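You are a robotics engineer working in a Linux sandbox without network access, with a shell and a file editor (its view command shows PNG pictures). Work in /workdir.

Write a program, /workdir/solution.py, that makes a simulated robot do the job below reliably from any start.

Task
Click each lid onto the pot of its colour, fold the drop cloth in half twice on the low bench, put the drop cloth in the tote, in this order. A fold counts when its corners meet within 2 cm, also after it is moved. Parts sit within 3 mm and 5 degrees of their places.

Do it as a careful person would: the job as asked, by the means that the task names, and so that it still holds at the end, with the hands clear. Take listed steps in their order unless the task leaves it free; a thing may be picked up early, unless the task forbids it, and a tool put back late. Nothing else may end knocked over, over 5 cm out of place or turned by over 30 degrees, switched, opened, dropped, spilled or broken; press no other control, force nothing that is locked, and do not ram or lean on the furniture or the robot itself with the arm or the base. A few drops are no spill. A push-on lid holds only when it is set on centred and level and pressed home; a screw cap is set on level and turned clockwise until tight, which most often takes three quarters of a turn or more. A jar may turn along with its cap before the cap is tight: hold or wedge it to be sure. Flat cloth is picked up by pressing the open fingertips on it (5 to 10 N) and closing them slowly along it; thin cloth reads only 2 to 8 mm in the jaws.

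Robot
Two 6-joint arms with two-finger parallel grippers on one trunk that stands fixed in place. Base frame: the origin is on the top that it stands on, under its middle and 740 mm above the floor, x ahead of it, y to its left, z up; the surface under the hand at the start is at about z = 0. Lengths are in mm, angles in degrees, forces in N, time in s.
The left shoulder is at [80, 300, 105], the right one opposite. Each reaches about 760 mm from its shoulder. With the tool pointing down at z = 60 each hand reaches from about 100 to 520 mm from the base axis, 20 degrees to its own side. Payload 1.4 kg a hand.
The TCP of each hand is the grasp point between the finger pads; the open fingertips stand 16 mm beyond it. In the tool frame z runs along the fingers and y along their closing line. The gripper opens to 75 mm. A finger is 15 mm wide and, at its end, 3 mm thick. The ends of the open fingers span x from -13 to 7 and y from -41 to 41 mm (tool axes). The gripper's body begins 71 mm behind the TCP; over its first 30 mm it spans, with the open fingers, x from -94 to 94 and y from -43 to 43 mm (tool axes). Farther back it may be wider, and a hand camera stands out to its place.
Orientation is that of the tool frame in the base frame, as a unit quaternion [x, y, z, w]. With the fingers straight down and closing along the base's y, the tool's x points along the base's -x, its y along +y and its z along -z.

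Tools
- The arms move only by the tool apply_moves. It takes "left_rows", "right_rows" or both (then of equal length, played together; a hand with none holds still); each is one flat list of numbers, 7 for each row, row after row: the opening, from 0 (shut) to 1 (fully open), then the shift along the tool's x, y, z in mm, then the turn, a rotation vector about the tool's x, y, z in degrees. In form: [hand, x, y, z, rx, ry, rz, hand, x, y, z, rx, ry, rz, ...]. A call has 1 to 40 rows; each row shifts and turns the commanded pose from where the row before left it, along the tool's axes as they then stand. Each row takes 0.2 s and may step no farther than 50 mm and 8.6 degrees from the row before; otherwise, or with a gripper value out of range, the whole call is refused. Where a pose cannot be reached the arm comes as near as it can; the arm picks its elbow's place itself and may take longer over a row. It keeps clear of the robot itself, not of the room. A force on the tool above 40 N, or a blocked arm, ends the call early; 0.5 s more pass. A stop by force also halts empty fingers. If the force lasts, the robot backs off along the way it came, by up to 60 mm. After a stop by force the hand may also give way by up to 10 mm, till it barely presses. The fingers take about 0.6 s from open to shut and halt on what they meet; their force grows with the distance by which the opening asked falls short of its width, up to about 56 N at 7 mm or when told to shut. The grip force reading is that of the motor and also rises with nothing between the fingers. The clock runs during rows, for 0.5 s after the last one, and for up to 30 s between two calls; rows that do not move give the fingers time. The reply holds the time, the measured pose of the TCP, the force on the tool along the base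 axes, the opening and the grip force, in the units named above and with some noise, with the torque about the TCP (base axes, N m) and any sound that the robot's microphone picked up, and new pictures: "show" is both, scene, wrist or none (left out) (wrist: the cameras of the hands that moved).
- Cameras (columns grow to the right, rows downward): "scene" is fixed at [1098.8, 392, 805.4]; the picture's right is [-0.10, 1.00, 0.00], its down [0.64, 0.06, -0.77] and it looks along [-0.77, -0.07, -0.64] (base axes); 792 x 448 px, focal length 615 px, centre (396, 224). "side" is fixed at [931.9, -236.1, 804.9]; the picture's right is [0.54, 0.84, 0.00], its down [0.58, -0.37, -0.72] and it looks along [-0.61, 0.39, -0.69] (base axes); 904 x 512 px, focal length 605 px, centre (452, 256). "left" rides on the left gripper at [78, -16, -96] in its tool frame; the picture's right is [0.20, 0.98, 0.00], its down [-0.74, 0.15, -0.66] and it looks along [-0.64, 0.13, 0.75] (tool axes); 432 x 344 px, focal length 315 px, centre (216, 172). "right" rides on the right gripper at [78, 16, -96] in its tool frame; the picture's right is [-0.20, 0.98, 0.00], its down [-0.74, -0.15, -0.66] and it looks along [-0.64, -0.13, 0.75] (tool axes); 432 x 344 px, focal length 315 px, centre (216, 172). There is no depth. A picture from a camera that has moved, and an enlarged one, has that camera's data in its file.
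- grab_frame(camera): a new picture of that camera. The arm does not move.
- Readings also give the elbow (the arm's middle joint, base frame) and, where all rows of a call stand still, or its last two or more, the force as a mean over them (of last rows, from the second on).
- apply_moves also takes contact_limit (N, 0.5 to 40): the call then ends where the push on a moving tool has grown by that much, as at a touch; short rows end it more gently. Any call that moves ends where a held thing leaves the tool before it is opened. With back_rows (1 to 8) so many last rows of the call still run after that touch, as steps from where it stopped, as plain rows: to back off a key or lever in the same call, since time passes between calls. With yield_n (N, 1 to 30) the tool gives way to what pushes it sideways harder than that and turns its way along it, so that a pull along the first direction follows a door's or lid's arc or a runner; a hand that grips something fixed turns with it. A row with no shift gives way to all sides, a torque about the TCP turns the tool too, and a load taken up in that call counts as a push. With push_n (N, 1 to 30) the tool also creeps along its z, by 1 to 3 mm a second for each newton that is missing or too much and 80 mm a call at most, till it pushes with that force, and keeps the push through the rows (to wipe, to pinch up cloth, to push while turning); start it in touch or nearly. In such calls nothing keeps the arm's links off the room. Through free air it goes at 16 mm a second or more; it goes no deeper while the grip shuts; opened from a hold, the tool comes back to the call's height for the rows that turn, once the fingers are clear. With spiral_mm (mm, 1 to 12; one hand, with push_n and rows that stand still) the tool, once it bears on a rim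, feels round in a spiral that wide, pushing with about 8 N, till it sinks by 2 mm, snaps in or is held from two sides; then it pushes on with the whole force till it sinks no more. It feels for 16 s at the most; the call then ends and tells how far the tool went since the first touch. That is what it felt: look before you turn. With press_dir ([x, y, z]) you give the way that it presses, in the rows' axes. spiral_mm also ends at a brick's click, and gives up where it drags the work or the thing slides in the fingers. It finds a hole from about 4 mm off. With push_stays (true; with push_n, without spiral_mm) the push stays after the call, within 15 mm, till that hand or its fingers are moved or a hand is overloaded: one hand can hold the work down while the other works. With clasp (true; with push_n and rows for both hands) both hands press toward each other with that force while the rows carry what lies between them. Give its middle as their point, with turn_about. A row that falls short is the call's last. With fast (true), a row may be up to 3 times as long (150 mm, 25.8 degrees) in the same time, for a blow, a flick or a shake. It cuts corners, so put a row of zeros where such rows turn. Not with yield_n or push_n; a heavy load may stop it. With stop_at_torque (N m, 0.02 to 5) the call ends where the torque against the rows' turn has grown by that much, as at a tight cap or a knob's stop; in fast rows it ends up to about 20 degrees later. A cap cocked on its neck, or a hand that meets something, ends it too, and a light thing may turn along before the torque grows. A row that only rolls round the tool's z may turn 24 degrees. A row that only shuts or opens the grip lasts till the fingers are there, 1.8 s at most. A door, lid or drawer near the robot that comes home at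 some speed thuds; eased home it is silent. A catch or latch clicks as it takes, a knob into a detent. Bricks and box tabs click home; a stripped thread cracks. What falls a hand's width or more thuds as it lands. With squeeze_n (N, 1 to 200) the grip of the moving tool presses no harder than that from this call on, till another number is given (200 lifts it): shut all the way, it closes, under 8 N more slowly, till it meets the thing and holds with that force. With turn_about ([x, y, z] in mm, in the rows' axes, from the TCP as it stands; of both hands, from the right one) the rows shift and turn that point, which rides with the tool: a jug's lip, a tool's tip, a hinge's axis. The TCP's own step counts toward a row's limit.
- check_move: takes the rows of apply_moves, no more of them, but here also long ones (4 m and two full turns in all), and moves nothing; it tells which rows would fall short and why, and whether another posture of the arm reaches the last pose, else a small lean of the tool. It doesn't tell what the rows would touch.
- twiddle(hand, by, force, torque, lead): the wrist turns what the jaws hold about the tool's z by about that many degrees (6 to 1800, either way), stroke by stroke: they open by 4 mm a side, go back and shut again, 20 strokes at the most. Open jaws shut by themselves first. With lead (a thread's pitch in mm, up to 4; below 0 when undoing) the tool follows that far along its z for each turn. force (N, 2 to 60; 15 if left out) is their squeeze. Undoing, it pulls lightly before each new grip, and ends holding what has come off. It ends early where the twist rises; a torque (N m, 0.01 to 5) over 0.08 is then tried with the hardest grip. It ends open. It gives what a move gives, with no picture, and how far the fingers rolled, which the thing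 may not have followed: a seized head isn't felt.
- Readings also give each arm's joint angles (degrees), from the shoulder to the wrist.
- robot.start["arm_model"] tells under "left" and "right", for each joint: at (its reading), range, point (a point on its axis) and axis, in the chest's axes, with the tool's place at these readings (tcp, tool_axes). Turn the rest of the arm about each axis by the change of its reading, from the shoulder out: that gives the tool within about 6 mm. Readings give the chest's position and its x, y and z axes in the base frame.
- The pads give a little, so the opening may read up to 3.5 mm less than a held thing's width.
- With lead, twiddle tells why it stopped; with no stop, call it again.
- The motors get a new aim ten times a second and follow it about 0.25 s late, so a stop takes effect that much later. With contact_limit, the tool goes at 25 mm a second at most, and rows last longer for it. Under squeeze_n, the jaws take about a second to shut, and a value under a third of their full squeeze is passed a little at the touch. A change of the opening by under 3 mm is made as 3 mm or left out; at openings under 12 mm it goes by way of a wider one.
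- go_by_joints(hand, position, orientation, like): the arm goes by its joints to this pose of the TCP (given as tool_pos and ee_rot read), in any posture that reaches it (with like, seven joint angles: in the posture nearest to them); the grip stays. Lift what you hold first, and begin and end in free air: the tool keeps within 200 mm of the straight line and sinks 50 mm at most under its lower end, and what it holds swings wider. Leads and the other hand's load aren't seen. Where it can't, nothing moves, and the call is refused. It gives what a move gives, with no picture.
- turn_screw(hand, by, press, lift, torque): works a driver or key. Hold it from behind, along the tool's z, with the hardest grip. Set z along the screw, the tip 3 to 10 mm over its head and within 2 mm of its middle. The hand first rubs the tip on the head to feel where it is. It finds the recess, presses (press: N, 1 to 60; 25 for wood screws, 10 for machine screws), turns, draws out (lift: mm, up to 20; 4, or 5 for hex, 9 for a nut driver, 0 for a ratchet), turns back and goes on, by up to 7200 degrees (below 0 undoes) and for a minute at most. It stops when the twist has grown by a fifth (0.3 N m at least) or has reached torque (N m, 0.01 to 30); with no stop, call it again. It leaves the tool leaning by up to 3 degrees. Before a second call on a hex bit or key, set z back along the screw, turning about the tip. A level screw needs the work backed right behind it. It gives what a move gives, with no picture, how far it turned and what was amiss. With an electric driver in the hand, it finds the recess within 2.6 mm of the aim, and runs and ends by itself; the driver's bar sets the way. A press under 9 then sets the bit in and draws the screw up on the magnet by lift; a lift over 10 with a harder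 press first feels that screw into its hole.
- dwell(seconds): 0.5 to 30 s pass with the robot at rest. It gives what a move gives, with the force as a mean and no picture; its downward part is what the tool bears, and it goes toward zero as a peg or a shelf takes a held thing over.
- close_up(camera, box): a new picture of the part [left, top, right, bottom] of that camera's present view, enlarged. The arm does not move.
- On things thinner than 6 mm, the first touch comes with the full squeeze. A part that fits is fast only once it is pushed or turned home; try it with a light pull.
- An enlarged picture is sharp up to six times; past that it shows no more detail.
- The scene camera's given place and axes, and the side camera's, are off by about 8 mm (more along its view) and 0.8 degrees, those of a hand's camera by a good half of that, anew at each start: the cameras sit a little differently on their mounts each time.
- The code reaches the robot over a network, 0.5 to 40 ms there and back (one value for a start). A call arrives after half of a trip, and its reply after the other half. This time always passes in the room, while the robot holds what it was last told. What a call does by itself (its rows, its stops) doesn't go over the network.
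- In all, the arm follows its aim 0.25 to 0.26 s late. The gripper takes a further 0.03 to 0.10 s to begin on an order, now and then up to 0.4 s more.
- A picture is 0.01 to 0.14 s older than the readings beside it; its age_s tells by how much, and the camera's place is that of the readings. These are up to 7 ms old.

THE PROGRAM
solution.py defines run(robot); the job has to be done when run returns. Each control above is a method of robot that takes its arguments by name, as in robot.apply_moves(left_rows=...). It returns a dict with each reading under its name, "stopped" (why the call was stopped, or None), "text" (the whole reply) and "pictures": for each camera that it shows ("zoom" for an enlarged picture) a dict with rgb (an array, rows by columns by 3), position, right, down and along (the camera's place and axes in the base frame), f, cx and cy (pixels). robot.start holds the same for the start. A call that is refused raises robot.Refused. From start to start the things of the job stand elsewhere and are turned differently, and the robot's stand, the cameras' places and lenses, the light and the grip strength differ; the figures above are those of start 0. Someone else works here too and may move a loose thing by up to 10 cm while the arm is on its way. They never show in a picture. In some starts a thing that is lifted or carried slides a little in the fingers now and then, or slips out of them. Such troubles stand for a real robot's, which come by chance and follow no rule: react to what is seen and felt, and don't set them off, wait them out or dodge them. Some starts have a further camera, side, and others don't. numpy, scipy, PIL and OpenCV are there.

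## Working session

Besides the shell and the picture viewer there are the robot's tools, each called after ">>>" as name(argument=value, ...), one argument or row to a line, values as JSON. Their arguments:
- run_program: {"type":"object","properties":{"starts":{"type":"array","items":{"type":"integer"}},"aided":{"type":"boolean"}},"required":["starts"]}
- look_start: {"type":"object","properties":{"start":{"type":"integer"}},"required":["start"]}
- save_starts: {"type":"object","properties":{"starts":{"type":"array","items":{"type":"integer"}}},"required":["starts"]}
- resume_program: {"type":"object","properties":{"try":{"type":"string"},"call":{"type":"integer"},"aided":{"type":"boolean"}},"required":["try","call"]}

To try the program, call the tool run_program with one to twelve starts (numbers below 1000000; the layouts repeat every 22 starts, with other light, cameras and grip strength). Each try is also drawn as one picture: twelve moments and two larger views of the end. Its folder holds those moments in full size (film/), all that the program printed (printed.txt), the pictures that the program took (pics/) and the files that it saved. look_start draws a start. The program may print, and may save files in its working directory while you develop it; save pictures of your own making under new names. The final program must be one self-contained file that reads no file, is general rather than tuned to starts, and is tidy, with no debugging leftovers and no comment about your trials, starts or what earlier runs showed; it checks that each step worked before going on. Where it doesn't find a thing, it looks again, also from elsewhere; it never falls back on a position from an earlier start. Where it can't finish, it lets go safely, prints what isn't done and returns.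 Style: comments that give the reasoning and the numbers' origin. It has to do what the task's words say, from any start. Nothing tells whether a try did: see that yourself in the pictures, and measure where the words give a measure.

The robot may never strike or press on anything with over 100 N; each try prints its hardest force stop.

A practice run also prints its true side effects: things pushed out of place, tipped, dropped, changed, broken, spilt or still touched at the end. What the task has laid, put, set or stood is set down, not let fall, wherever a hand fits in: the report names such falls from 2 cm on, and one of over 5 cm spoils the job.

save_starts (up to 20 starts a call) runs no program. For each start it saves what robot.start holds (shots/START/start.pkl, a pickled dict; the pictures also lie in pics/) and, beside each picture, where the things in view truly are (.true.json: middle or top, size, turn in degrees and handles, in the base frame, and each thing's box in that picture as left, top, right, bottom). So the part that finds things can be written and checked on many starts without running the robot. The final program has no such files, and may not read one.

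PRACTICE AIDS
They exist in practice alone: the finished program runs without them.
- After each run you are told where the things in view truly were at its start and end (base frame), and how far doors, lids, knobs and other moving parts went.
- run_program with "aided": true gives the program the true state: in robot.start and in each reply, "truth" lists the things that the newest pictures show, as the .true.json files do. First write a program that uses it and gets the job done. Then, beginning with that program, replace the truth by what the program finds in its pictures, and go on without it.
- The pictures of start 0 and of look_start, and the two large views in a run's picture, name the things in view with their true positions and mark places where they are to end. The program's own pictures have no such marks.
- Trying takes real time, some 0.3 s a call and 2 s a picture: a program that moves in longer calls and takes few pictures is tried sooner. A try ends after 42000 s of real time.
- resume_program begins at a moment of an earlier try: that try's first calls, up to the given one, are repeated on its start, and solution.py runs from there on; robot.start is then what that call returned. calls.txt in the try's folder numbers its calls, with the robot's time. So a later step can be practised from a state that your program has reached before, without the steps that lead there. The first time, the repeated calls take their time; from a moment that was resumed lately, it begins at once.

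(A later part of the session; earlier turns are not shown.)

View /workdir/view/a.png

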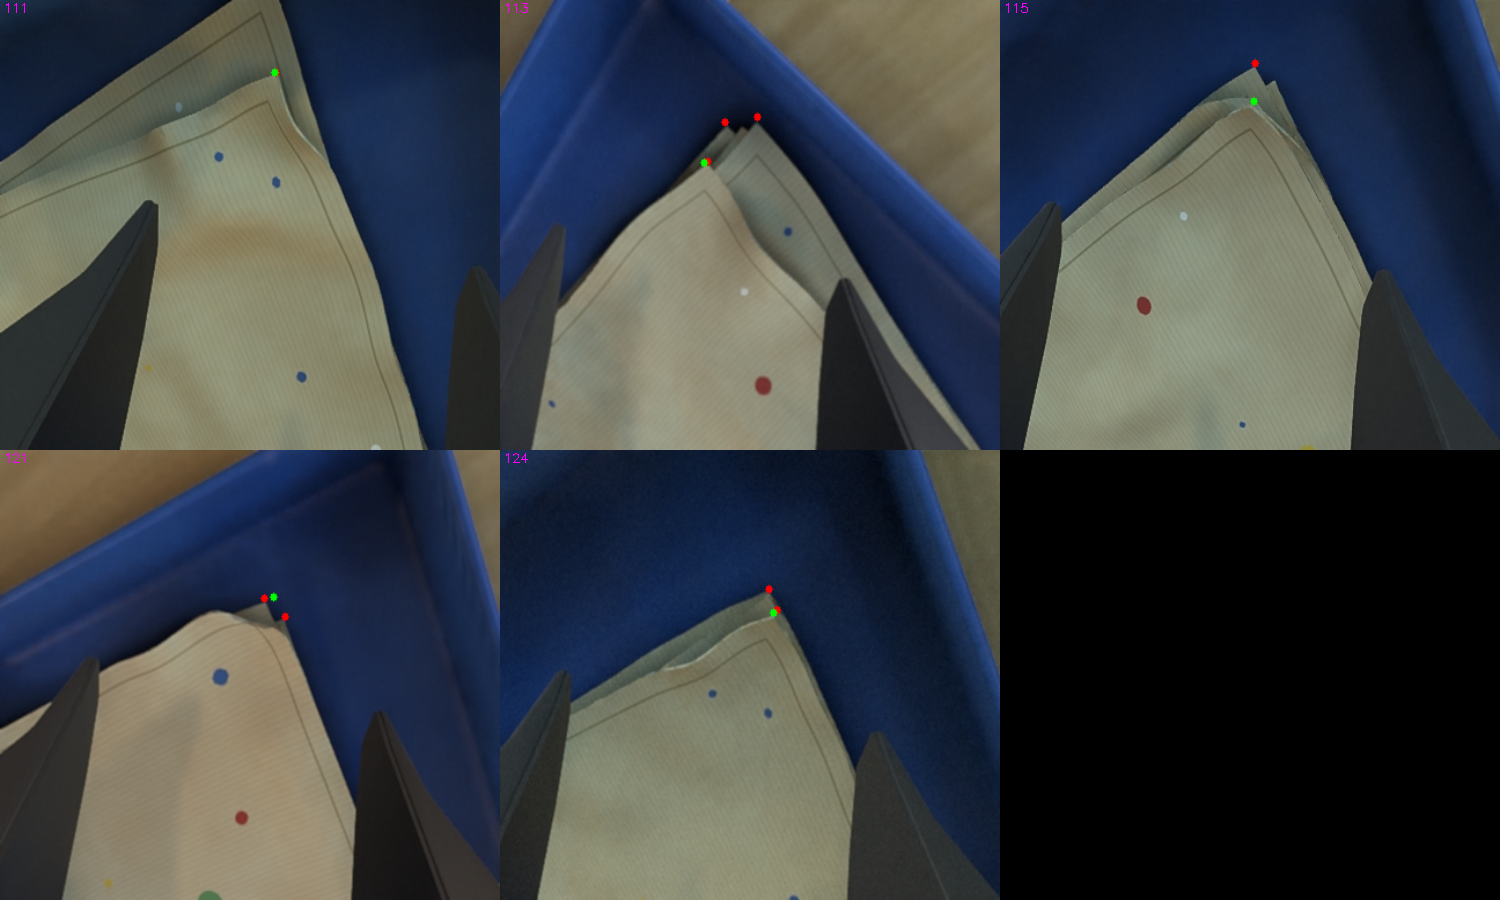

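```bash
cd /workdir/dev; cat > rm2.py <<'E'
from rm import *
s=shot(113,last(113));p=np.array([492,520,0.])
room=lambda q:-lib.box_distance(q,np.array([373,594,0.]),106*lib.DEG,np.array([155,120,999.]))-6
c=lib.Chart(s,p,110,room,.5,13.8,True);k0=c.stack(lib.Corner(p,148*lib.DEG),45);print(k0.place,k0.inward/lib.DEG,room(k0.place))
for d in (-12,-8,-4,0,4,8,12):
    k=lib.Corner(k0.place+[d/5,0,0],k0.inward+d*lib.DEG);raw=c.tips(k);c.read_layers(k);k.under=k.under[:0];R=lib.turn(2,k.inward)
    print(d,'gap %.1f spread %.1f tuck %.1f'%(k.gap,lib.spread_of(k.rest),k.tuck),'top',None if k.top is None else (k.top@R)[:2],'tips',(k.tips@R)[:,:2].round().tolist(),len(raw))
ims=[]
for st,n,p,inw in((111,1021,(393,180),35),(113,832,(492,520),148),(113,865,(492,520),148),(115,973,(408,182),42),(121,0,(502,568),128),(124,0,(368,230),45),(127,1225,(487,553),125),(127,1258,(487,553),125),(129,1053,(506,600),185)):
    s=shot(st,n or last(st));c=lib.Chart(s,np.r_[p,0.],70,lambda q:np.full(q.shape[:-1],99.),.5,13.8,True)
    k=c.stack(lib.Corner(np.r_[p,0.],inw*lib.DEG),40)
    im=np.dstack([s.sample(s.rgb[...,i].astype(np.float32),c.places) for i in range(3)]).astype(np.uint8).copy()
    m=(c.cloth>.9).astype(np.uint8);im[cv2.morphologyEx(m,cv2.MORPH_GRADIENT,np.ones((2,2),np.uint8))>0]=(255,255,0)
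    if k:
        c.read_layers(k)
        for t in k.tips: u=((k.place+t-c.places[0,0])/.5).astype(int);cv2.circle(im,(int(u[1]),int(u[0])),3,(255,0,0),-1)
    ims.append(label(im,str(st)))
sheet(ims,5,'/workdir/view/a.png')
E
python3 rm2.py
```

```text
[492.3 502.2   1. ] 140.5 24.572141864721374
-12 gap 22.5 spread 12.8 tuck 0.0 top [20.2 -8.8] tips [[2.0, 4.0], [6.0, -8.0], [19.0, -10.0]] 3
-8 gap 22.7 spread 11.9 tuck 0.0 top [ 19.8 -10.6] tips [[2.0, 4.0], [6.0, -8.0], [20.0, -12.0]] 3
-4 gap 22.5 spread 12.9 tuck 0.0 top [ 19.8 -12. ] tips [[4.0, 4.0], [6.0, -9.0], [20.0, -13.0]] 3
0 gap 23.0 spread 12.1 tuck 0.0 top [ 19.4 -13.8] tips [[4.0, 4.0], [6.0, -8.0], [19.0, -14.0]] 3
4 gap 24.4 spread 12.8 tuck 0.0 top [ 19.1 -15.6] tips [[5.0, -8.0], [5.0, 4.0], [19.0, -14.0]] 3
8 gap 25.3 spread 13.5 tuck 0.0 top [ 18.7 -17.3] tips [[6.0, -9.0], [6.0, 4.0], [18.0, -16.0]] 3
12 gap 25.6 spread 12.0 tuck 0.0 top [ 18.4 -19.1] tips [[6.0, -8.0], [7.0, 4.0], [17.0, -16.0]] 3
```

View /workdir/view/a.png

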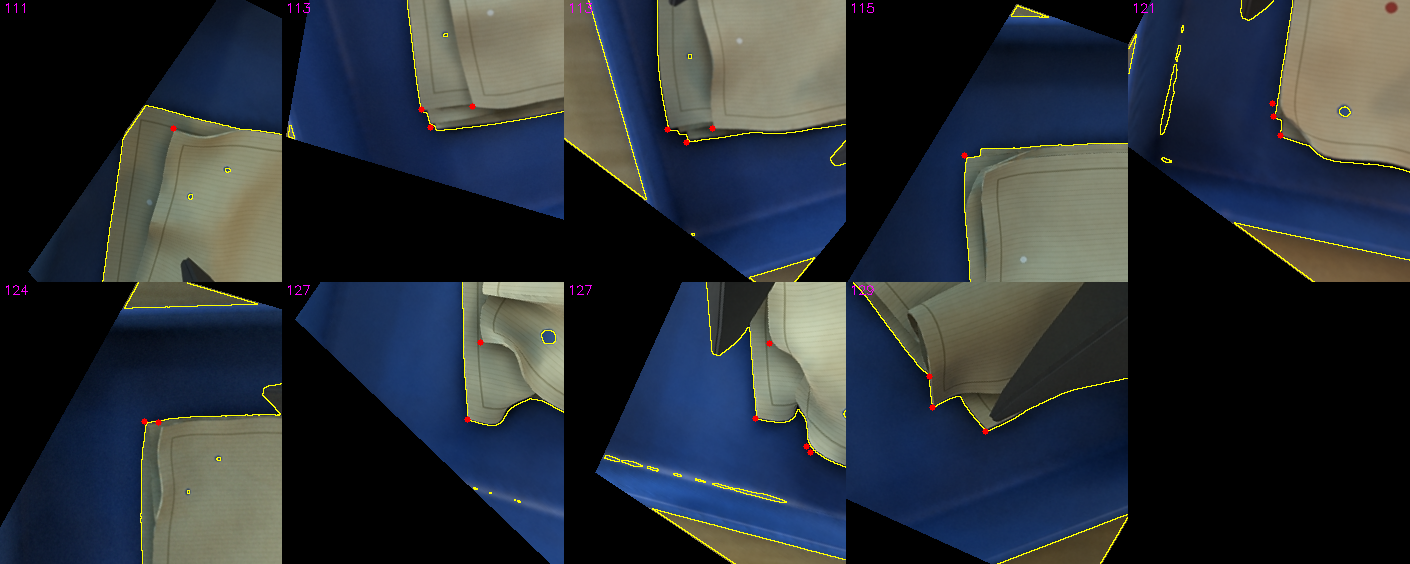

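```bash
cd /workdir; cmp solution.py bak/solution_final_123.py && echo final-in-place; diff -rq src bak/src_123; cat > /tmp/ed3.py <<'E'
from sub import *
sub('g_chart.py','''        for up in (0,) if on_blue else (0, 30, 62):
            self.seen &= room(self.places + way * up / way[..., 2:]) > 4
''','''        for up in (0,) if on_blue else (0, 30, 62):
            self.seen &= room(self.places + way * up / way[..., 2:]) > (-Tote.WALL if on_blue else 4)
''')
sub('g_chart.py','''    def cover(self, ways):
''','''    def add_unseen(self):
        """An edge of the outline that runs well outside all corners that show belongs to another one.
        A layer that is merely skew by 10 degrees stands out by about 5 mm."""
        shown = self.tips if self.top is None else np.vstack([self.tips, self.top])
        short = (shown @ self.edges.T).min(0)
        if short.max() > 8:
            self.tips = np.vstack([self.tips, self.outermost(shown) - np.maximum(short - 1.5, 0) @ self.edges])

    def cover(self, ways):
''')
sub('i_fold.py','''            if seen and distance < 300:
''','''            if seen and distance < 300 and shot.shows(seen.place + self.floor + 12 * RING[::6]).all():
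''')
sub('i_fold.py','''                chart.read_layers(corner)
                corner.under,''','''                chart.read_layers(corner)
                if self.stowed:
                    corner.add_unseen()  # against blue the outline is sure
                corner.under,''')
sub('e_lids.py','''    return np.median(inside / wall) < 0.82''','''    return np.median(inside - 0.82 * wall) < 0''')
sub('f_hands.py','''    stowed = False  # whether the cloth lies in the tote
''','''    stowed = astray = False  # whether the cloth lies in the tote, or on the pots' board
''')
sub('f_hands.py','''        return Tote.FLOOR * self.stowed * UP
''','''        return (Tote.FLOOR * self.stowed + BOARD_TOP * self.astray) * UP
''')
sub('f_hands.py','''        # What stands on the board keeps 15 mm from its edge.
''','''        if self.astray:
            # From its middle on, the half of the board where the lids lay is bare.
            middle, yaw = self.board_pose
            across = along(yaw + np.pi / 2)
            return np.minimum((points - middle) @ across * np.sign(across @ self.lid_side), self.from_front(points))
        # What stands on the board keeps 15 mm from its edge.
''')
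sub('h_spread.py','''        if len(places) < 400:
            return self.take_out()
''','''        if len(places) < 400:
            return self.take_elsewhere()
''')
between('h_spread.py','''        self.take_out()

    def take_out(self):''','''    def hoist(self, arm):''','''        self.take_elsewhere()

    def take_elsewhere(self):
        """The cloth may have come down in the tote, or behind the pots."""
        try:
            self.take_out()
        except Trouble:
            if self.stower.hold:
                raise
            self.take_off_board()

    def take_middle(self, arm, charts, least):
        """Pinches the middle of the cloth that these charts show, if it lies at least so far from its edge."""
        cloth = sum(2 * chart.cloth - chart.seen for chart in charts) > 0
        depth = cv2.distanceTransform(np.pad(cloth, 1).astype(np.uint8), cv2.DIST_L2, 3)[1:-1, 1:-1]
        note('middle', depth.max() * charts[0].step, charts[0].places.reshape(-1, 3)[depth.argmax()])
        if depth.max() * charts[0].step < least:
            raise Trouble("no end of the cloth is to be had")
        place, pinch = charts[0].places.reshape(-1, 3)[depth.argmax()], Pinch(0, 60, 0, shift=LAYER * UP)
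        spot = Corner(place, heading(place - arm.base))
        if not self.close_on(arm, spot, pinch, self.approach(arm, spot, pinch, **ANY_SCOOP)[0]):
            raise Trouble("the fingers missed the cloth")

    def take_out(self):
        """Lifts the cloth out of the tote."""
        arm, middle = self.stower, at_height(self.tote.place, 0)
        self.stowed = True
        try:
            self.set_jaws({arm: JAW})
            shot = self.look_at(arm, middle, heading(middle - arm.base), self.drapes(70), 380)
            self.take_middle(arm, [self.chart(shot or self.hand_shot(arm), middle, 190, 3)], 15)
        finally:
            self.stowed = False
        self.hoist(arm)

    def take_off_board(self):
        middle = self.board_pose[0] + 80 * at_height(self.lid_side, 0)
        arm = min(self.arms, key=lambda arm: norm(arm.base - middle))
        self.among([Layer(100)], lambda: self.park(square_round(middle, 160, 80, 20)))
        self.astray = True
        try:
            shots = self.fixed_shots(box_corners(middle + 30 * UP, [220, 220, 30]))
            # A heap shows at about half its height, and is wider than a lid.
            self.take_middle(arm, [self.chart(shot, middle, 200, 3, 25) for shot in shots], 32)
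        finally:
            self.astray = False
        self.hoist(arm)

''')
E
PYTHONPATH=. python3 /tmp/ed3.py; grep -n "def shows" -A6 src/*.py | cut -c1-150; grep -n "lid_side" src/*.py | cut -c1-140; grep -n "lies_upside_down" src/*.py | cut -c1-170; grep -n "def sample" -A8 src/*.py | cut -c1-150
```

```text
final-in-place
src/a_core.py:127:    def shows(self, points, border=2):
src/a_core.py-128-        u = self.pixel(points)
src/a_core.py-129-        return np.all((u > border) & (u < self.size - 1 - border), -1)
src/a_core.py-130-
src/a_core.py-131-    def box_round(self, points):
src/a_core.py-132-        """Left, top, right and bottom of the part of the picture that shows these points, or None."""
src/a_core.py-133-        pixels = self.pixel(points)
src/d_survey.py:149:        self.board, self.lid_side = None, np.zeros(3)  # about its middle; from pots to lids
src/d_survey.py:372:            self.lid_side = unit(np.median([lid.place for lid in self.lids.values()], 0)
src/d_survey.py:384:        return places.mean(0) + 36 * np.sign(across @ self.lid_side) * across, heading(row)
src/e_lids.py:275:        across = along(row + np.pi / 2) * np.sign(along(row + np.pi / 2) @ self.lid_side)
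src/f_hands.py:89:            return np.minimum((points - middle) @ across * np.sign(across @ self.lid_side), self.from_front(points))
src/h_spread.py:405:        middle = self.board_pose[0] + 80 * at_height(self.lid_side, 0)
src/e_lids.py:14:def lies_upside_down(shot, lid):
src/e_lids.py:119:                    self.upside_down = lid.colour if lies_upside_down(shot, lid) else None
src/a_core.py:137:    def sample(self, image, points):
src/a_core.py-138-        """The image's values at these places in the room, 0 outside the picture."""
src/a_core.py-139-        u = self.pixel(points)
src/a_core.py-140-        return map_coordinates(image, [u[..., 1], u[..., 0]], order=1)
src/a_core.py-141-
src/a_core.py-142-    def mm_per_pixel(self, point):
src/a_core.py-143-        return norm(point - self.place) / self.f
src/a_core.py-144-
src/a_core.py-145-
```

```bash
cd /workdir; ls; ls src bak dev; wc -l src/*.py solution.py; ls runs | tail -20; nproc; free -g; df -h /workdir | tail -1
```

```text
bak
build.py
cl.sh
dev
exp
full.sh
lab1.sh
lab2.sh
lab3.sh
mk.sh
pics
runs
shots
solution.py
src
start0
stat.sh
sub.py
truth.py
view
bak:
solution_final_123.py
solution_plain_119.py
src_040
src_041
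src_042
src_043b
src_045
src_050
src_060
src_061
src_070
src_079
src_082
src_083
src_085
src_088
src_089
src_097
src_100
src_101
src_103
src_103b
src_104
src_108
src_112
src_114
src_116
src_117
src_119
src_121
src_123

dev:
__pycache__
an1.py
an10.py
an11.py
an2.py
an3.py
an4.py
an5.py
an6.py
an7.py
an8.py
an9.py
at.py
bd.py
bl.py
cam.py
cc.py
cd.py
ch.py
cm.py
cn.py
crop.py
cs.pkl
cs.py
cv.py
cv2s.py
d1.py
d2.py
d3.py
d4.py
d5.py
dbg.py
devtools.py
e.sh
eb.py
es.sh
ev.py
f.sh
fl.py
flaps.py
folds.pkl
gaps.py
gr.py
half.py
hc.py
holds.py
hv.py
jd.py
kept.py
ki.py
kin.py
kl.py
ks.py
ks2.py
land.py
lastz.py
lay.py
layouts.pkl
lc.py
lc2.py
lc3.py
lc4.py
lf.py
lg.py
lib.py
lidt.py
lm.py
low.py
low2.py
low3.py
lw.py
lw2.py
ly.py
ly10.py
ly11.py
ly12.py
ly13.py
ly14.py
ly15.py
ly2.py
ly3.py
ly4.py
ly5.py
ly6.py
ly7.py
ly8.py
ly9.py
mock.py
mock2.py
mock_more.py
ms.py
mv.py
n.sh
nf.py
nt.sh
off.py
ov.py
ov.sh
pf.py
pics.py
pinches.py
pk.py
pl.py
pl10.py
pl11.py
pl12.py
pl2.py
pl3.py
pl4.py
pl5.py
pl6.py
pl7.py
pl8.py
pl9.py
pnp.pkl
pots0.py
pt.py
pv.py
pv2.py
r.sh
replay.py
rm.py
rm2.py
rob.py
rp.py
seq.py
seq122.py
sh1.py
sh101.py
side_stat.py
st.py
stk.pkl
stk.py
stt.py
stv.py
t1.py
t2.py
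t96.py
tc.py
tk.py
tk2.py
tm.py
tote_scan.py
totes.pkl
tp.py
tq.py
tr.py
tr2.py
trail.py
tv.py
tv2.py
tw.py
two.py
tz.py
v1.py
v2.py
v3.py
v4.py
v5.py
v6.py
zc.py
zf.py
zh.py
zl.py

src:
a_core.py
b_motion.py
c_sight.py
d_survey.py
e_lids.py
f_hands.py
g_chart.py
h_spread.py
i_fold.py
j_stow.py
z_run.py
   333 src/a_core.py
   321 src/b_motion.py
   383 src/c_sight.py
   403 src/d_survey.py
   329 src/e_lids.py
   252 src/f_hands.py
   397 src/g_chart.py
   657 src/h_spread.py
   645 src/i_fold.py
   179 src/j_stow.py
    41 src/z_run.py
  3813 solution.py
  7753 total
121_start88
121_start89
121_start90
121_start91
121_start92
121_start93
121_start95
121_start96
121_start99
122_start89
123_start111
123_start113
123_start115
123_start118
123_start121
123_start122
123_start124
123_start127
123_start129
123_start131
2
               total        used        free      shared  buff/cache   available
Mem:               3           0           3           0           0           3
Swap:              0           0           0
/dev/vda        252G   28G   54G  34% /
```

```bash
cd /workdir; cmp solution.py bak/solution_final_123.py && echo same; cp solution.py /tmp/solution_keep.py; printf 'def run(robot):\n    print("clock check")\n' > solution.py; cat build.py
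```

```text
same
import sys,glob,re
src=''.join(open(f).read() for f in sorted(glob.glob('/workdir/src/[a-y]_*.py')))
open('/workdir/dev/lib.py','w').write(src+'\ndef note(*a): print(*a)\ndef keep(*a): pass\ndef see(*a): pass\ndef save(*a,**k): pass\n')
if len(sys.argv)>1:
    open('/workdir/solution.py','w').write(src+'\n\n'+open('/workdir/dev/devtools.py').read()+'\n\n'+open(sys.argv[1]).read())
else:
    src+=open(glob.glob('/workdir/src/z_*.py')[0]).read()
    open('/workdir/solution.py','w').write(re.sub(r'(?m)^ *(note|keep|see|save)\(.*\n','',src))
```

>>> resume_program(
  try="121_start89",
  call=1,
)

```text
start 89: the program ran to its end; ended at 2 s after 0 calls; force stops 0; side effects: none; picture: runs/124_start89/film.png
truly, at the start (base frame, mm): pot lid middle [505.0, -539.0, 19.0], turned 90.0 degrees; pot lid middle [585.0, -539.0, 19.0], turned 90.0 degrees; pot lid middle [345.0, -539.0, 19.0], turned 90.0 degrees; pot lid middle [425.0, -539.0, 19.0], turned 90.0 degrees; drop cloth middle [443.0, -222.0, 27.0], its own corners [[358.0, -126.0, 1.0], [416.0, -224.0, 1.0], [367.0, -324.0, 6.0], [522.0, -225.0, 1.0]], 15% lying open; low bench top [300.0, -120.0, 0.0], turned 90.0 degrees; tote top [486.0, 257.0, 4.0], turned 76.0 degrees; tote middle [486.0, 257.0, 30.0], turned 76.0 degrees; paint pot board middle [465.0, -485.0, 9.0], turned 90.0 degrees; paint pot strip middle [465.0, -449.0, 33.0], turned 90.0 degrees; small spray bottle middle [-240.0, -700.0, 272.0], turned -90.0 degrees
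truly, at the end (base frame, mm): pot lid middle [505.0, -539.0, 19.0], turned 90.0 degrees; pot lid middle [585.0, -539.0, 19.0], turned 90.0 degrees; pot lid middle [345.0, -539.0, 19.0], turned 90.0 degrees; pot lid middle [425.0, -539.0, 19.0], turned 90.0 degrees; drop cloth middle [443.0, -222.0, 27.0], its own corners [[358.0, -126.0, 1.0], [416.0, -224.0, 1.0], [367.0, -324.0, 6.0], [522.0, -225.0, 1.0]], 15% lying open; low bench top [300.0, -120.0, 0.0], turned 90.0 degrees; tote top [486.0, 257.0, 4.0], turned 76.0 degrees; tote middle [486.0, 257.0, 30.0], turned 76.0 degrees; paint pot board middle [465.0, -485.0, 9.0], turned 90.0 degrees; paint pot strip middle [465.0, -449.0, 33.0], turned 90.0 degrees; small spray bottle middle [-240.0, -700.0, 272.0], turned -90.0 degrees
clock check
```

```bash
cd /workdir; cp /tmp/solution_keep.py solution.py; wc -l solution.py
```

```text
3813 solution.py
```

```bash
cd /workdir; cmp solution.py bak/solution_final_123.py && echo "solution == tested version"; diff -ru bak/src_123 src | cut -c1-170
```

```text
solution == tested version
diff -ru bak/src_123/e_lids.py src/e_lids.py
--- bak/src_123/e_lids.py	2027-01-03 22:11:02.106612870 +0000
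+++ src/e_lids.py	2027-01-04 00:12:19.830386497 +0000
@@ -16,7 +16,7 @@
     wall, inside = (shot.sample(shot.rgb.sum(2) + 12.0, lid.place + (radius * RING + Lid.HEIGHT * UP) @ lid.axes.T)
                     for radius in (Lid.RADIUS - 1.6, Lid.RADIUS - 5.3))
     note('inside', np.median(inside / wall))
-    return np.median(inside / wall) < 0.82
+    return np.median(inside - 0.82 * wall) < 0
 
 
 def lid_grip(foot, axes, yaw, lean):
diff -ru bak/src_123/f_hands.py src/f_hands.py
--- bak/src_123/f_hands.py	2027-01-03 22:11:02.106922331 +0000
+++ src/f_hands.py	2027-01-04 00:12:19.831293910 +0000
@@ -62,12 +62,12 @@
 
 
 class Hands(LidFitter):
-    stowed = False  # whether the cloth lies in the tote
+    stowed = astray = False  # whether the cloth lies in the tote, or on the pots' board
 
     @property
     def floor(self):
         """The way up from the bench to what the cloth lies on."""
-        return Tote.FLOOR * self.stowed * UP
+        return (Tote.FLOOR * self.stowed + BOARD_TOP * self.astray) * UP
 
     # -- planning -------------------------------------------------------------
 
@@ -82,6 +82,11 @@
         """How far these places lie from all that stands on the bench, and from its front edge."""
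         if self.stowed:
             return -self.from_tote(points) - Tote.WALL
+        if self.astray:
+            # From its middle on, the half of the board where the lids lay is bare.
+            middle, yaw = self.board_pose
+            across = along(yaw + np.pi / 2)
+            return np.minimum((points - middle) @ across * np.sign(across @ self.lid_side), self.from_front(points))
         # What stands on the board keeps 15 mm from its edge.
         above, points = points[..., 2] > 25, at_height(points, 0)
         gaps = [self.from_board(points) + 15 * above,
diff -ru bak/src_123/g_chart.py src/g_chart.py
--- bak/src_123/g_chart.py	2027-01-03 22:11:02.107126371 +0000
+++ src/g_chart.py	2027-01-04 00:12:19.828409452 +0000
@@ -72,6 +72,14 @@
         covered = top + np.clip(0.7 * (self.under[0] - top) @ self.edges.T, 0, 15) @ self.edges
         return np.array([self.tips[jut.argmax()] if jut.max() > 2.5 else covered, top])
 
+    def add_unseen(self):
+        """An edge of the outline that runs well outside all corners that show belongs to another one.
+        A layer that is merely skew by 10 degrees stands out by about 5 mm."""
+        shown = self.tips if self.top is None else np.vstack([self.tips, self.top])
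+        short = (shown @ self.edges.T).min(0)
+        if short.max() > 8:
+            self.tips = np.vstack([self.tips, self.outermost(shown) - np.maximum(short - 1.5, 0) @ self.edges])
+
     def cover(self, ways):
         """Notes the ways to covered corners; they cannot lie outside the outline."""
         self.under = np.maximum(ways @ self.edges.T, (self.tips @ self.edges.T).min(0, initial=0)) @ self.edges
@@ -116,7 +124,7 @@
         way = shot.place - self.places
         self.seen = shot.sees(self.places)
         for up in (0,) if on_blue else (0, 30, 62):
-            self.seen &= room(self.places + way * up / way[..., 2:]) > 4
+            self.seen &= room(self.places + way * up / way[..., 2:]) > (-Tote.WALL if on_blue else 4)
         blur = max(0.6, 0.5 * step / shot.mm_per_pixel(centre))
         rgb = cv2.GaussianBlur(shot.rgb.astype(np.float32), (0, 0), blur)
         red, self.light, blue = (np.log(shot.sample(rgb[..., c], self.places) + 6) for c in range(3))
diff -ru bak/src_123/h_spread.py src/h_spread.py
--- bak/src_123/h_spread.py	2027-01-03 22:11:02.107166785 +0000
+++ src/h_spread.py	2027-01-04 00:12:19.831821910 +0000
@@ -356,7 +356,7 @@
         """A hand takes a flat corner, or else some end; the near hand if it can."""
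         places = self.find_cloth()
         if len(places) < 400:
-            return self.take_out()
+            return self.take_elsewhere()
         for arm in sorted(self.arms, key=lambda arm: norm(arm.base - places.mean(0)) - 60 * (arm is self.near)):
             ends = [end for _, end in self.ends_for(arm, places)]
             if ends:
@@ -366,27 +366,54 @@
             for end in ends[:3]:
                 with suppress(Trouble):
                     return self.take_end(arm, self.look_for_end(arm, end, 40) or end)
-        self.take_out()
+        self.take_elsewhere()
+
+    def take_elsewhere(self):
+        """The cloth may have come down in the tote, or behind the pots."""
+        try:
+            self.take_out()
+        except Trouble:
+            if self.stower.hold:
+                raise
+            self.take_off_board()
+
+    def take_middle(self, arm, charts, least):
+        """Pinches the middle of the cloth that these charts show, if it lies at least so far from its edge."""
+        cloth = sum(2 * chart.cloth - chart.seen for chart in charts) > 0
+        depth = cv2.distanceTransform(np.pad(cloth, 1).astype(np.uint8), cv2.DIST_L2, 3)[1:-1, 1:-1]
+        note('middle', depth.max() * charts[0].step, charts[0].places.reshape(-1, 3)[depth.argmax()])
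+        if depth.max() * charts[0].step < least:
+            raise Trouble("no end of the cloth is to be had")
+        place, pinch = charts[0].places.reshape(-1, 3)[depth.argmax()], Pinch(0, 60, 0, shift=LAYER * UP)
+        spot = Corner(place, heading(place - arm.base))
+        if not self.close_on(arm, spot, pinch, self.approach(arm, spot, pinch, **ANY_SCOOP)[0]):
+            raise Trouble("the fingers missed the cloth")
 
     def take_out(self):
-        """Lifts the cloth out of the tote, by the middle of what shows there."""
+        """Lifts the cloth out of the tote."""
         arm, middle = self.stower, at_height(self.tote.place, 0)
-        yaw, pinch = heading(middle - arm.base), Pinch(0, 60, 0, shift=LAYER * UP)
         self.stowed = True
         try:
             self.set_jaws({arm: JAW})
-            shot = self.look_at(arm, middle, yaw, self.drapes(70), 380) or self.hand_shot(arm)
-            chart = self.chart(shot, middle, 190, 3)
-            depth = cv2.distanceTransform((chart.cloth > 0.5).astype(np.uint8), cv2.DIST_L2, 3)
-            if depth.max() * chart.step < 15:
-                raise Trouble("no end of the cloth is to be had")
-            spot = Corner(chart.places.reshape(-1, 3)[depth.argmax()], yaw)
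-            if not self.close_on(arm, spot, pinch, self.approach(arm, spot, pinch, **ANY_SCOOP)[0]):
-                raise Trouble("the fingers missed the cloth")
+            shot = self.look_at(arm, middle, heading(middle - arm.base), self.drapes(70), 380)
+            self.take_middle(arm, [self.chart(shot or self.hand_shot(arm), middle, 190, 3)], 15)
         finally:
             self.stowed = False
         self.hoist(arm)
 
+    def take_off_board(self):
+        middle = self.board_pose[0] + 80 * at_height(self.lid_side, 0)
+        arm = min(self.arms, key=lambda arm: norm(arm.base - middle))
+        self.among([Layer(100)], lambda: self.park(square_round(middle, 160, 80, 20)))
+        self.astray = True
+        try:
+            shots = self.fixed_shots(box_corners(middle + 30 * UP, [220, 220, 30]))
+            # A heap shows at about half its height, and is wider than a lid.
+            self.take_middle(arm, [self.chart(shot, middle, 200, 3, 25) for shot in shots], 32)
+        finally:
+            self.astray = False
+        self.hoist(arm)
+
     def hoist(self, arm):
         """Straight up and then a little toward the arm, the cloth does not draw the tote along."""
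         self.stowed = False
diff -ru bak/src_123/i_fold.py src/i_fold.py
--- bak/src_123/i_fold.py	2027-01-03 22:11:02.107249253 +0000
+++ src/i_fold.py	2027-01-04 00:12:19.829324681 +0000
@@ -366,11 +366,13 @@
                                 self.drapes(35), distance, plumb=True)
             seen = shot and self.chart(shot, corner.place, reach + 80).stack(corner, reach)
             corner = seen or corner
-            if seen and distance < 300:
+            if seen and distance < 300 and shot.shows(seen.place + self.floor + 12 * RING[::6]).all():
                 shot = self.enlarge(shot, box_corners(corner.place + 35 * along(corner.inward), [70, 70, 5]))
                 chart = self.chart(shot, corner.place, 110, 0.5, layers * LAYER - 1)
                 corner = chart.stack(corner, 15) or corner
                 chart.read_layers(corner)
+                if self.stowed:
+                    corner.add_unseen()  # against blue the outline is sure
                 corner.under, corner.height = corner.under[:0], 2 + 1.3 * layers
                 see(self, 'measured %s' % (None if corner.top is None else corner.top @ turn(2, corner.inward)), arm, corner, False)
                 return corner
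```

```bash
cd /workdir; cat dev/rm.py; echo ------; cat dev/mock_more.py; echo ------; cat dev/mock.py; echo -----; cat src/z_run.py
```

```text
import os;os.environ['QUIET']='1'
from kept import *
import json
lib.note=lambda *a:None
def shot(st,n,kind='zoom'):
    f='/workdir/runs/123_start%d/pics/%03d_%s'%(st,n,kind);j=json.load(open(f+'.json'));s=lib.Shot.__new__(lib.Shot)
    s.rgb=cv2.imread(f+'.png')[...,::-1].copy();s.place=np.array(j['position']);s.axes=np.array([j['right'],j['down'],j['along']]);s.f=j['f'];s.centre=np.array([j['cx'],j['cy']]);s.size=np.array(s.rgb.shape[1::-1]);s.hidden=np.zeros(s.rgb.shape[:2],np.uint8);return s
def last(st):
    return max(int(f.split('/')[-1].split('_')[0]) for f in glob.glob('/workdir/runs/123_start%d/pics/*_zoom.json'%st) if json.load(open(f))['position'][2]<450)
if __name__=='__main__':
  ims=[]
  for st,p,inw in((111,(393,180),35),(113,(492,520),148),(115,(408,182),42),(121,(502,568),128),(124,(368,230),45)):
    s=shot(st,last(st));c=lib.Chart(s,np.r_[p,0.],110,lambda q:np.full(q.shape[:-1],99.),.5,13.8,True)
    k=c.stack(lib.Corner(np.r_[p,0.],inw*lib.DEG),45);im=s.rgb.copy()
    if k:
        k=c.stack(k,15) or k;c.read_layers(k);k.under=k.under[:0];R=lib.turn(2,k.inward)
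        print(st,'gap %.1f spread %.1f tuck %.1f'%(k.gap,lib.spread_of(k.rest),k.tuck),'top',None if k.top is None else (k.top@R)[:2],'tips',(k.tips@R)[:,:2].round().tolist(),'ring',s.sees(k.place+12*lib.RING[::6]+[0,0,13]).all())
        for t in k.tips: cv2.circle(im,tuple(map(int,s.pixel(k.place+t+[0,0,13]))),3,(255,0,0),-1)
        if k.top is not None: cv2.circle(im,tuple(map(int,s.pixel(k.place+k.top+[0,0,13]))),3,(0,255,0),-1)
    ims.append(label(cv2.resize(im,(500,450)),str(st)))
  sheet(ims,3,'/workdir/view/a.png')
------
import itertools
_tops=itertools.chain([3,3,3]+[25]*5+[25,3],itertools.repeat(3))
_tc=Chart.top_corner
def tc(s,o): _tc(s,o);return next(_tops)*along(o.inward)
Chart.top_corner=tc
def fp(s,e): _fp(s,e);return e
_fp=Stower.find_packet;Stower.find_packet=fp
lib.ATTEMPT=300
wrap_(Chart,'missing',lambda *a:0);wrap_(Chart,'bend',lambda *a:0)
------
"""mock.py RUN..: runs the cloth part of src on an ideal robot with made-up sight, to catch slips of the pen"""
import sys,os,pickle,traceback
from pl import *
from lib import *
import lib
V=os.environ.get('V')
lib.note=(lambda *a:print(*a)) if V else (lambda *a: print(*a) if a[0] in('TROUBLE',) else None)
lib.traceback=traceback
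exec(open('/workdir/src/z_run.py').read(),lib.__dict__)
class Fake:
    class Refused(Exception): pass
    def __init__(s,m):
        s.r=dict(m.reply,text='',stopped=None);s.m=m;s.span=[590,330,590,330,590,330];s.truth=None
    def pic(s,name):
        if name in s.m.wide:
            w=s.m.wide[name];p,a=w.told
        else:
            arm=getattr(s.m,name);w=s.m.mounts[arm];R=Rotation.from_quat(s.r[name+'_ee_rot']).as_matrix()
            p=s.r[name+'_tool_pos']+R@w.mount[0];a=w.mount[1]@R.T
        return dict(rgb=w.rgb,f=w.f,cx=w.centre[0],cy=w.centre[1],position=p,right=a[0],down=a[1],along=a[2])
    def apply_moves(s,show=None,**k):
        r=s.r=dict(s.r,pictures={})
        for h in('left','right'):
            if h+'_rows' in k:
                rows=np.reshape(k[h+'_rows'],(-1,7));assert np.isfinite(rows).all() and len(rows)<=40
                p=np.array(r[h+'_tool_pos']);R=Rotation.from_quat(r[h+'_ee_rot']).as_matrix()
                for row in rows: p=p+R@row[1:4];R=R@from_rotvec(row[4:]*DEG)
                r[h+'_tool_pos']=p;r[h+'_ee_rot']=Rotation.from_matrix(R).as_quat();r[h+'_opening']=max(rows[-1,0]*75,2.6);r[h+'_force']=np.zeros(3)
                if show: r['pictures'][h]=s.pic(h)
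        r['clock']+=.2*len(rows)+.5
        return r
    def grab_frame(s,camera): return dict(s.r,pictures={camera:s.pic(camera)})
    def close_up(s,camera,box): return dict(s.r,pictures={'zoom':s.pic(camera)})
    def go_by_joints(s,**k): return s.r
Arm.friction=lambda s,q:np.zeros(np.shape(q))+1e-9
lib.BACKLASH=1e-9
def good(p,way):
    c=Corner(p,way);c.hems=np.ones(2)*.03;c.straight=1;return c
def stack(s,e,reach):
    _stack(s,e,reach);c=good(e.place,e.inward);c.top,c.tips,c.under,c.height=e.top,e.tips,e.under,e.height;return c
def corners(s,near,reach,inward,spread): _corners(s,near,20,inward,0);return [good(near,inward)]
_stack,_corners=Chart.stack,Chart.corners
Chart.stack,Chart.corners=stack,corners
lib.cloth_places=lambda ch:square_round(ch[0].places.mean((0,1)),70,3,1.)
_fit=lib.fit_edge
lib.fit_edge=lambda ch,f,w:f
def wrap_(cls,name,result):
    old=getattr(cls,name)
    def new(s,*a,**k): return result(s,old(s,*a,**k),*a)
    setattr(cls,name,new)
wrap_(Chart,'tips',lambda *a:np.zeros((2,3)));wrap_(Stower,'leaves_layer',lambda *a:False);wrap_(Stower,'cloth_on_rim',lambda *a:0)
wrap_(Stower,'stretch',lambda s,*a:s.robot.span.pop(0) if s.robot.span else 330)
Stower.find_tote=lambda s,*a:True
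if os.path.exists('/workdir/dev/mock_more.py'): exec(open('/workdir/dev/mock_more.py').read())
for run in sys.argv[1:]:
    m=state(run,lib.Stower,'lids');m.robot=Fake(m)
    for a in m.arms: a.aim=a.reading.copy();a.lead[:]=0;a.wound=np.zeros(6);a.push=np.zeros(3)
    lib.PATIENCE=m.reply["clock"]+2500;m.began=time.monotonic()
    t=time.time();print(run,lib.put_cloth_away(m),'clock %.0f cpu %.0f'%(m.reply['clock'],time.time()-t),flush=True)
    for a in m.arms: a.hold=Hold(a,Corner(a.tip,0),SCOOP,1);a.opening=2
    m.regroup(True)
-----


# ----------------------------------------------------------------------------
# The job
# ----------------------------------------------------------------------------

def put_cloth_away(worker):
    """Gives what could not be done. After a setback the cloth is taken up as it lies."""
    for attempt in itertools.count(1):
        try:
            if any(arm.hold for arm in worker.arms):
                worker.find_tote(worker.tote.place, 0.85)  # unless the held cloth hides part of it
            else:
                worker.look_for_tote()
            return worker.stow(worker.fold_again(worker.fold_once()))
        except (*SETBACKS, worker.robot.Refused) as trouble:
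            note('TROUBLE', trouble, '' if isinstance(trouble, Trouble) else traceback.format_exc())
            see(worker, 'trouble')
            last = worker.time_left < ATTEMPT / 2 or attempt > 100
            with suppress(*SETBACKS):
                worker.regroup(last)
            if last:
                return [f"the cloth is not folded and stowed: {trouble}"]


def do_job(worker):
    """Gives what could not be done."""
    for _ in range(3):
        with suppress(*SETBACKS):
            worker.survey()
            break
    else:
        return ["the whole job, since the cameras do not find the pots"]
    undone = worker.fit_lids()
    save(worker, 'lids')
    return undone + put_cloth_away(worker)


def run(robot):
    undone = do_job(Stower(robot))
    print("Not done: " + "; ".join(undone) if undone else "Done.")
```

```bash
cd /workdir; python3 build.py && python3 -c "import solution; print('imports', solution.REAL_PATIENCE)"; cp solution.py /tmp/solution_new.py; cp bak/solution_final_123.py solution.py
sed -i 's/c.read_layers(k);k.under/c.read_layers(k);k.add_unseen();k.under/' dev/rm.py
cd dev; (timeout 90 env V=1 python3 -u mock.py 103_start3 > /tmp/mock1.txt 2>&1 &) ; timeout 60 python3 rm.py 2>&1 | cut -c1-220; grep -n "GOOD\b\|MEET\|def gap" -A0 ../src/*.py | cut -c1-170
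```

```text
imports 40000.0
111 gap 21.0 spread 0.0 tuck 0.0 top [21.2  9.2] tips [[21.0, 10.0], [2.0, 0.0]] ring False
113 gap 24.1 spread 12.2 tuck 0.0 top [ 19.4 -14.5] tips [[4.0, 4.0], [6.0, -8.0], [19.0, -14.0]] ring True
115 gap 16.3 spread 0.0 tuck 5.0 top [13.4  0.7] tips [[2.0, -2.0]] ring True
121 gap 13.6 spread 10.6 tuck 14.9 top [ 5.3 -1.8] tips [[8.0, -4.0], [9.0, 6.0]] ring True
124 gap 7.1 spread 0.0 tuck 0.0 top [9.2 3.5] tips [[3.0, -0.0], [8.0, 5.0]] ring True
../src/b_motion.py:84:    def gap_between(self, arm, q, q_other=None):
--
../src/g_chart.py:93:    def gap(self):
```

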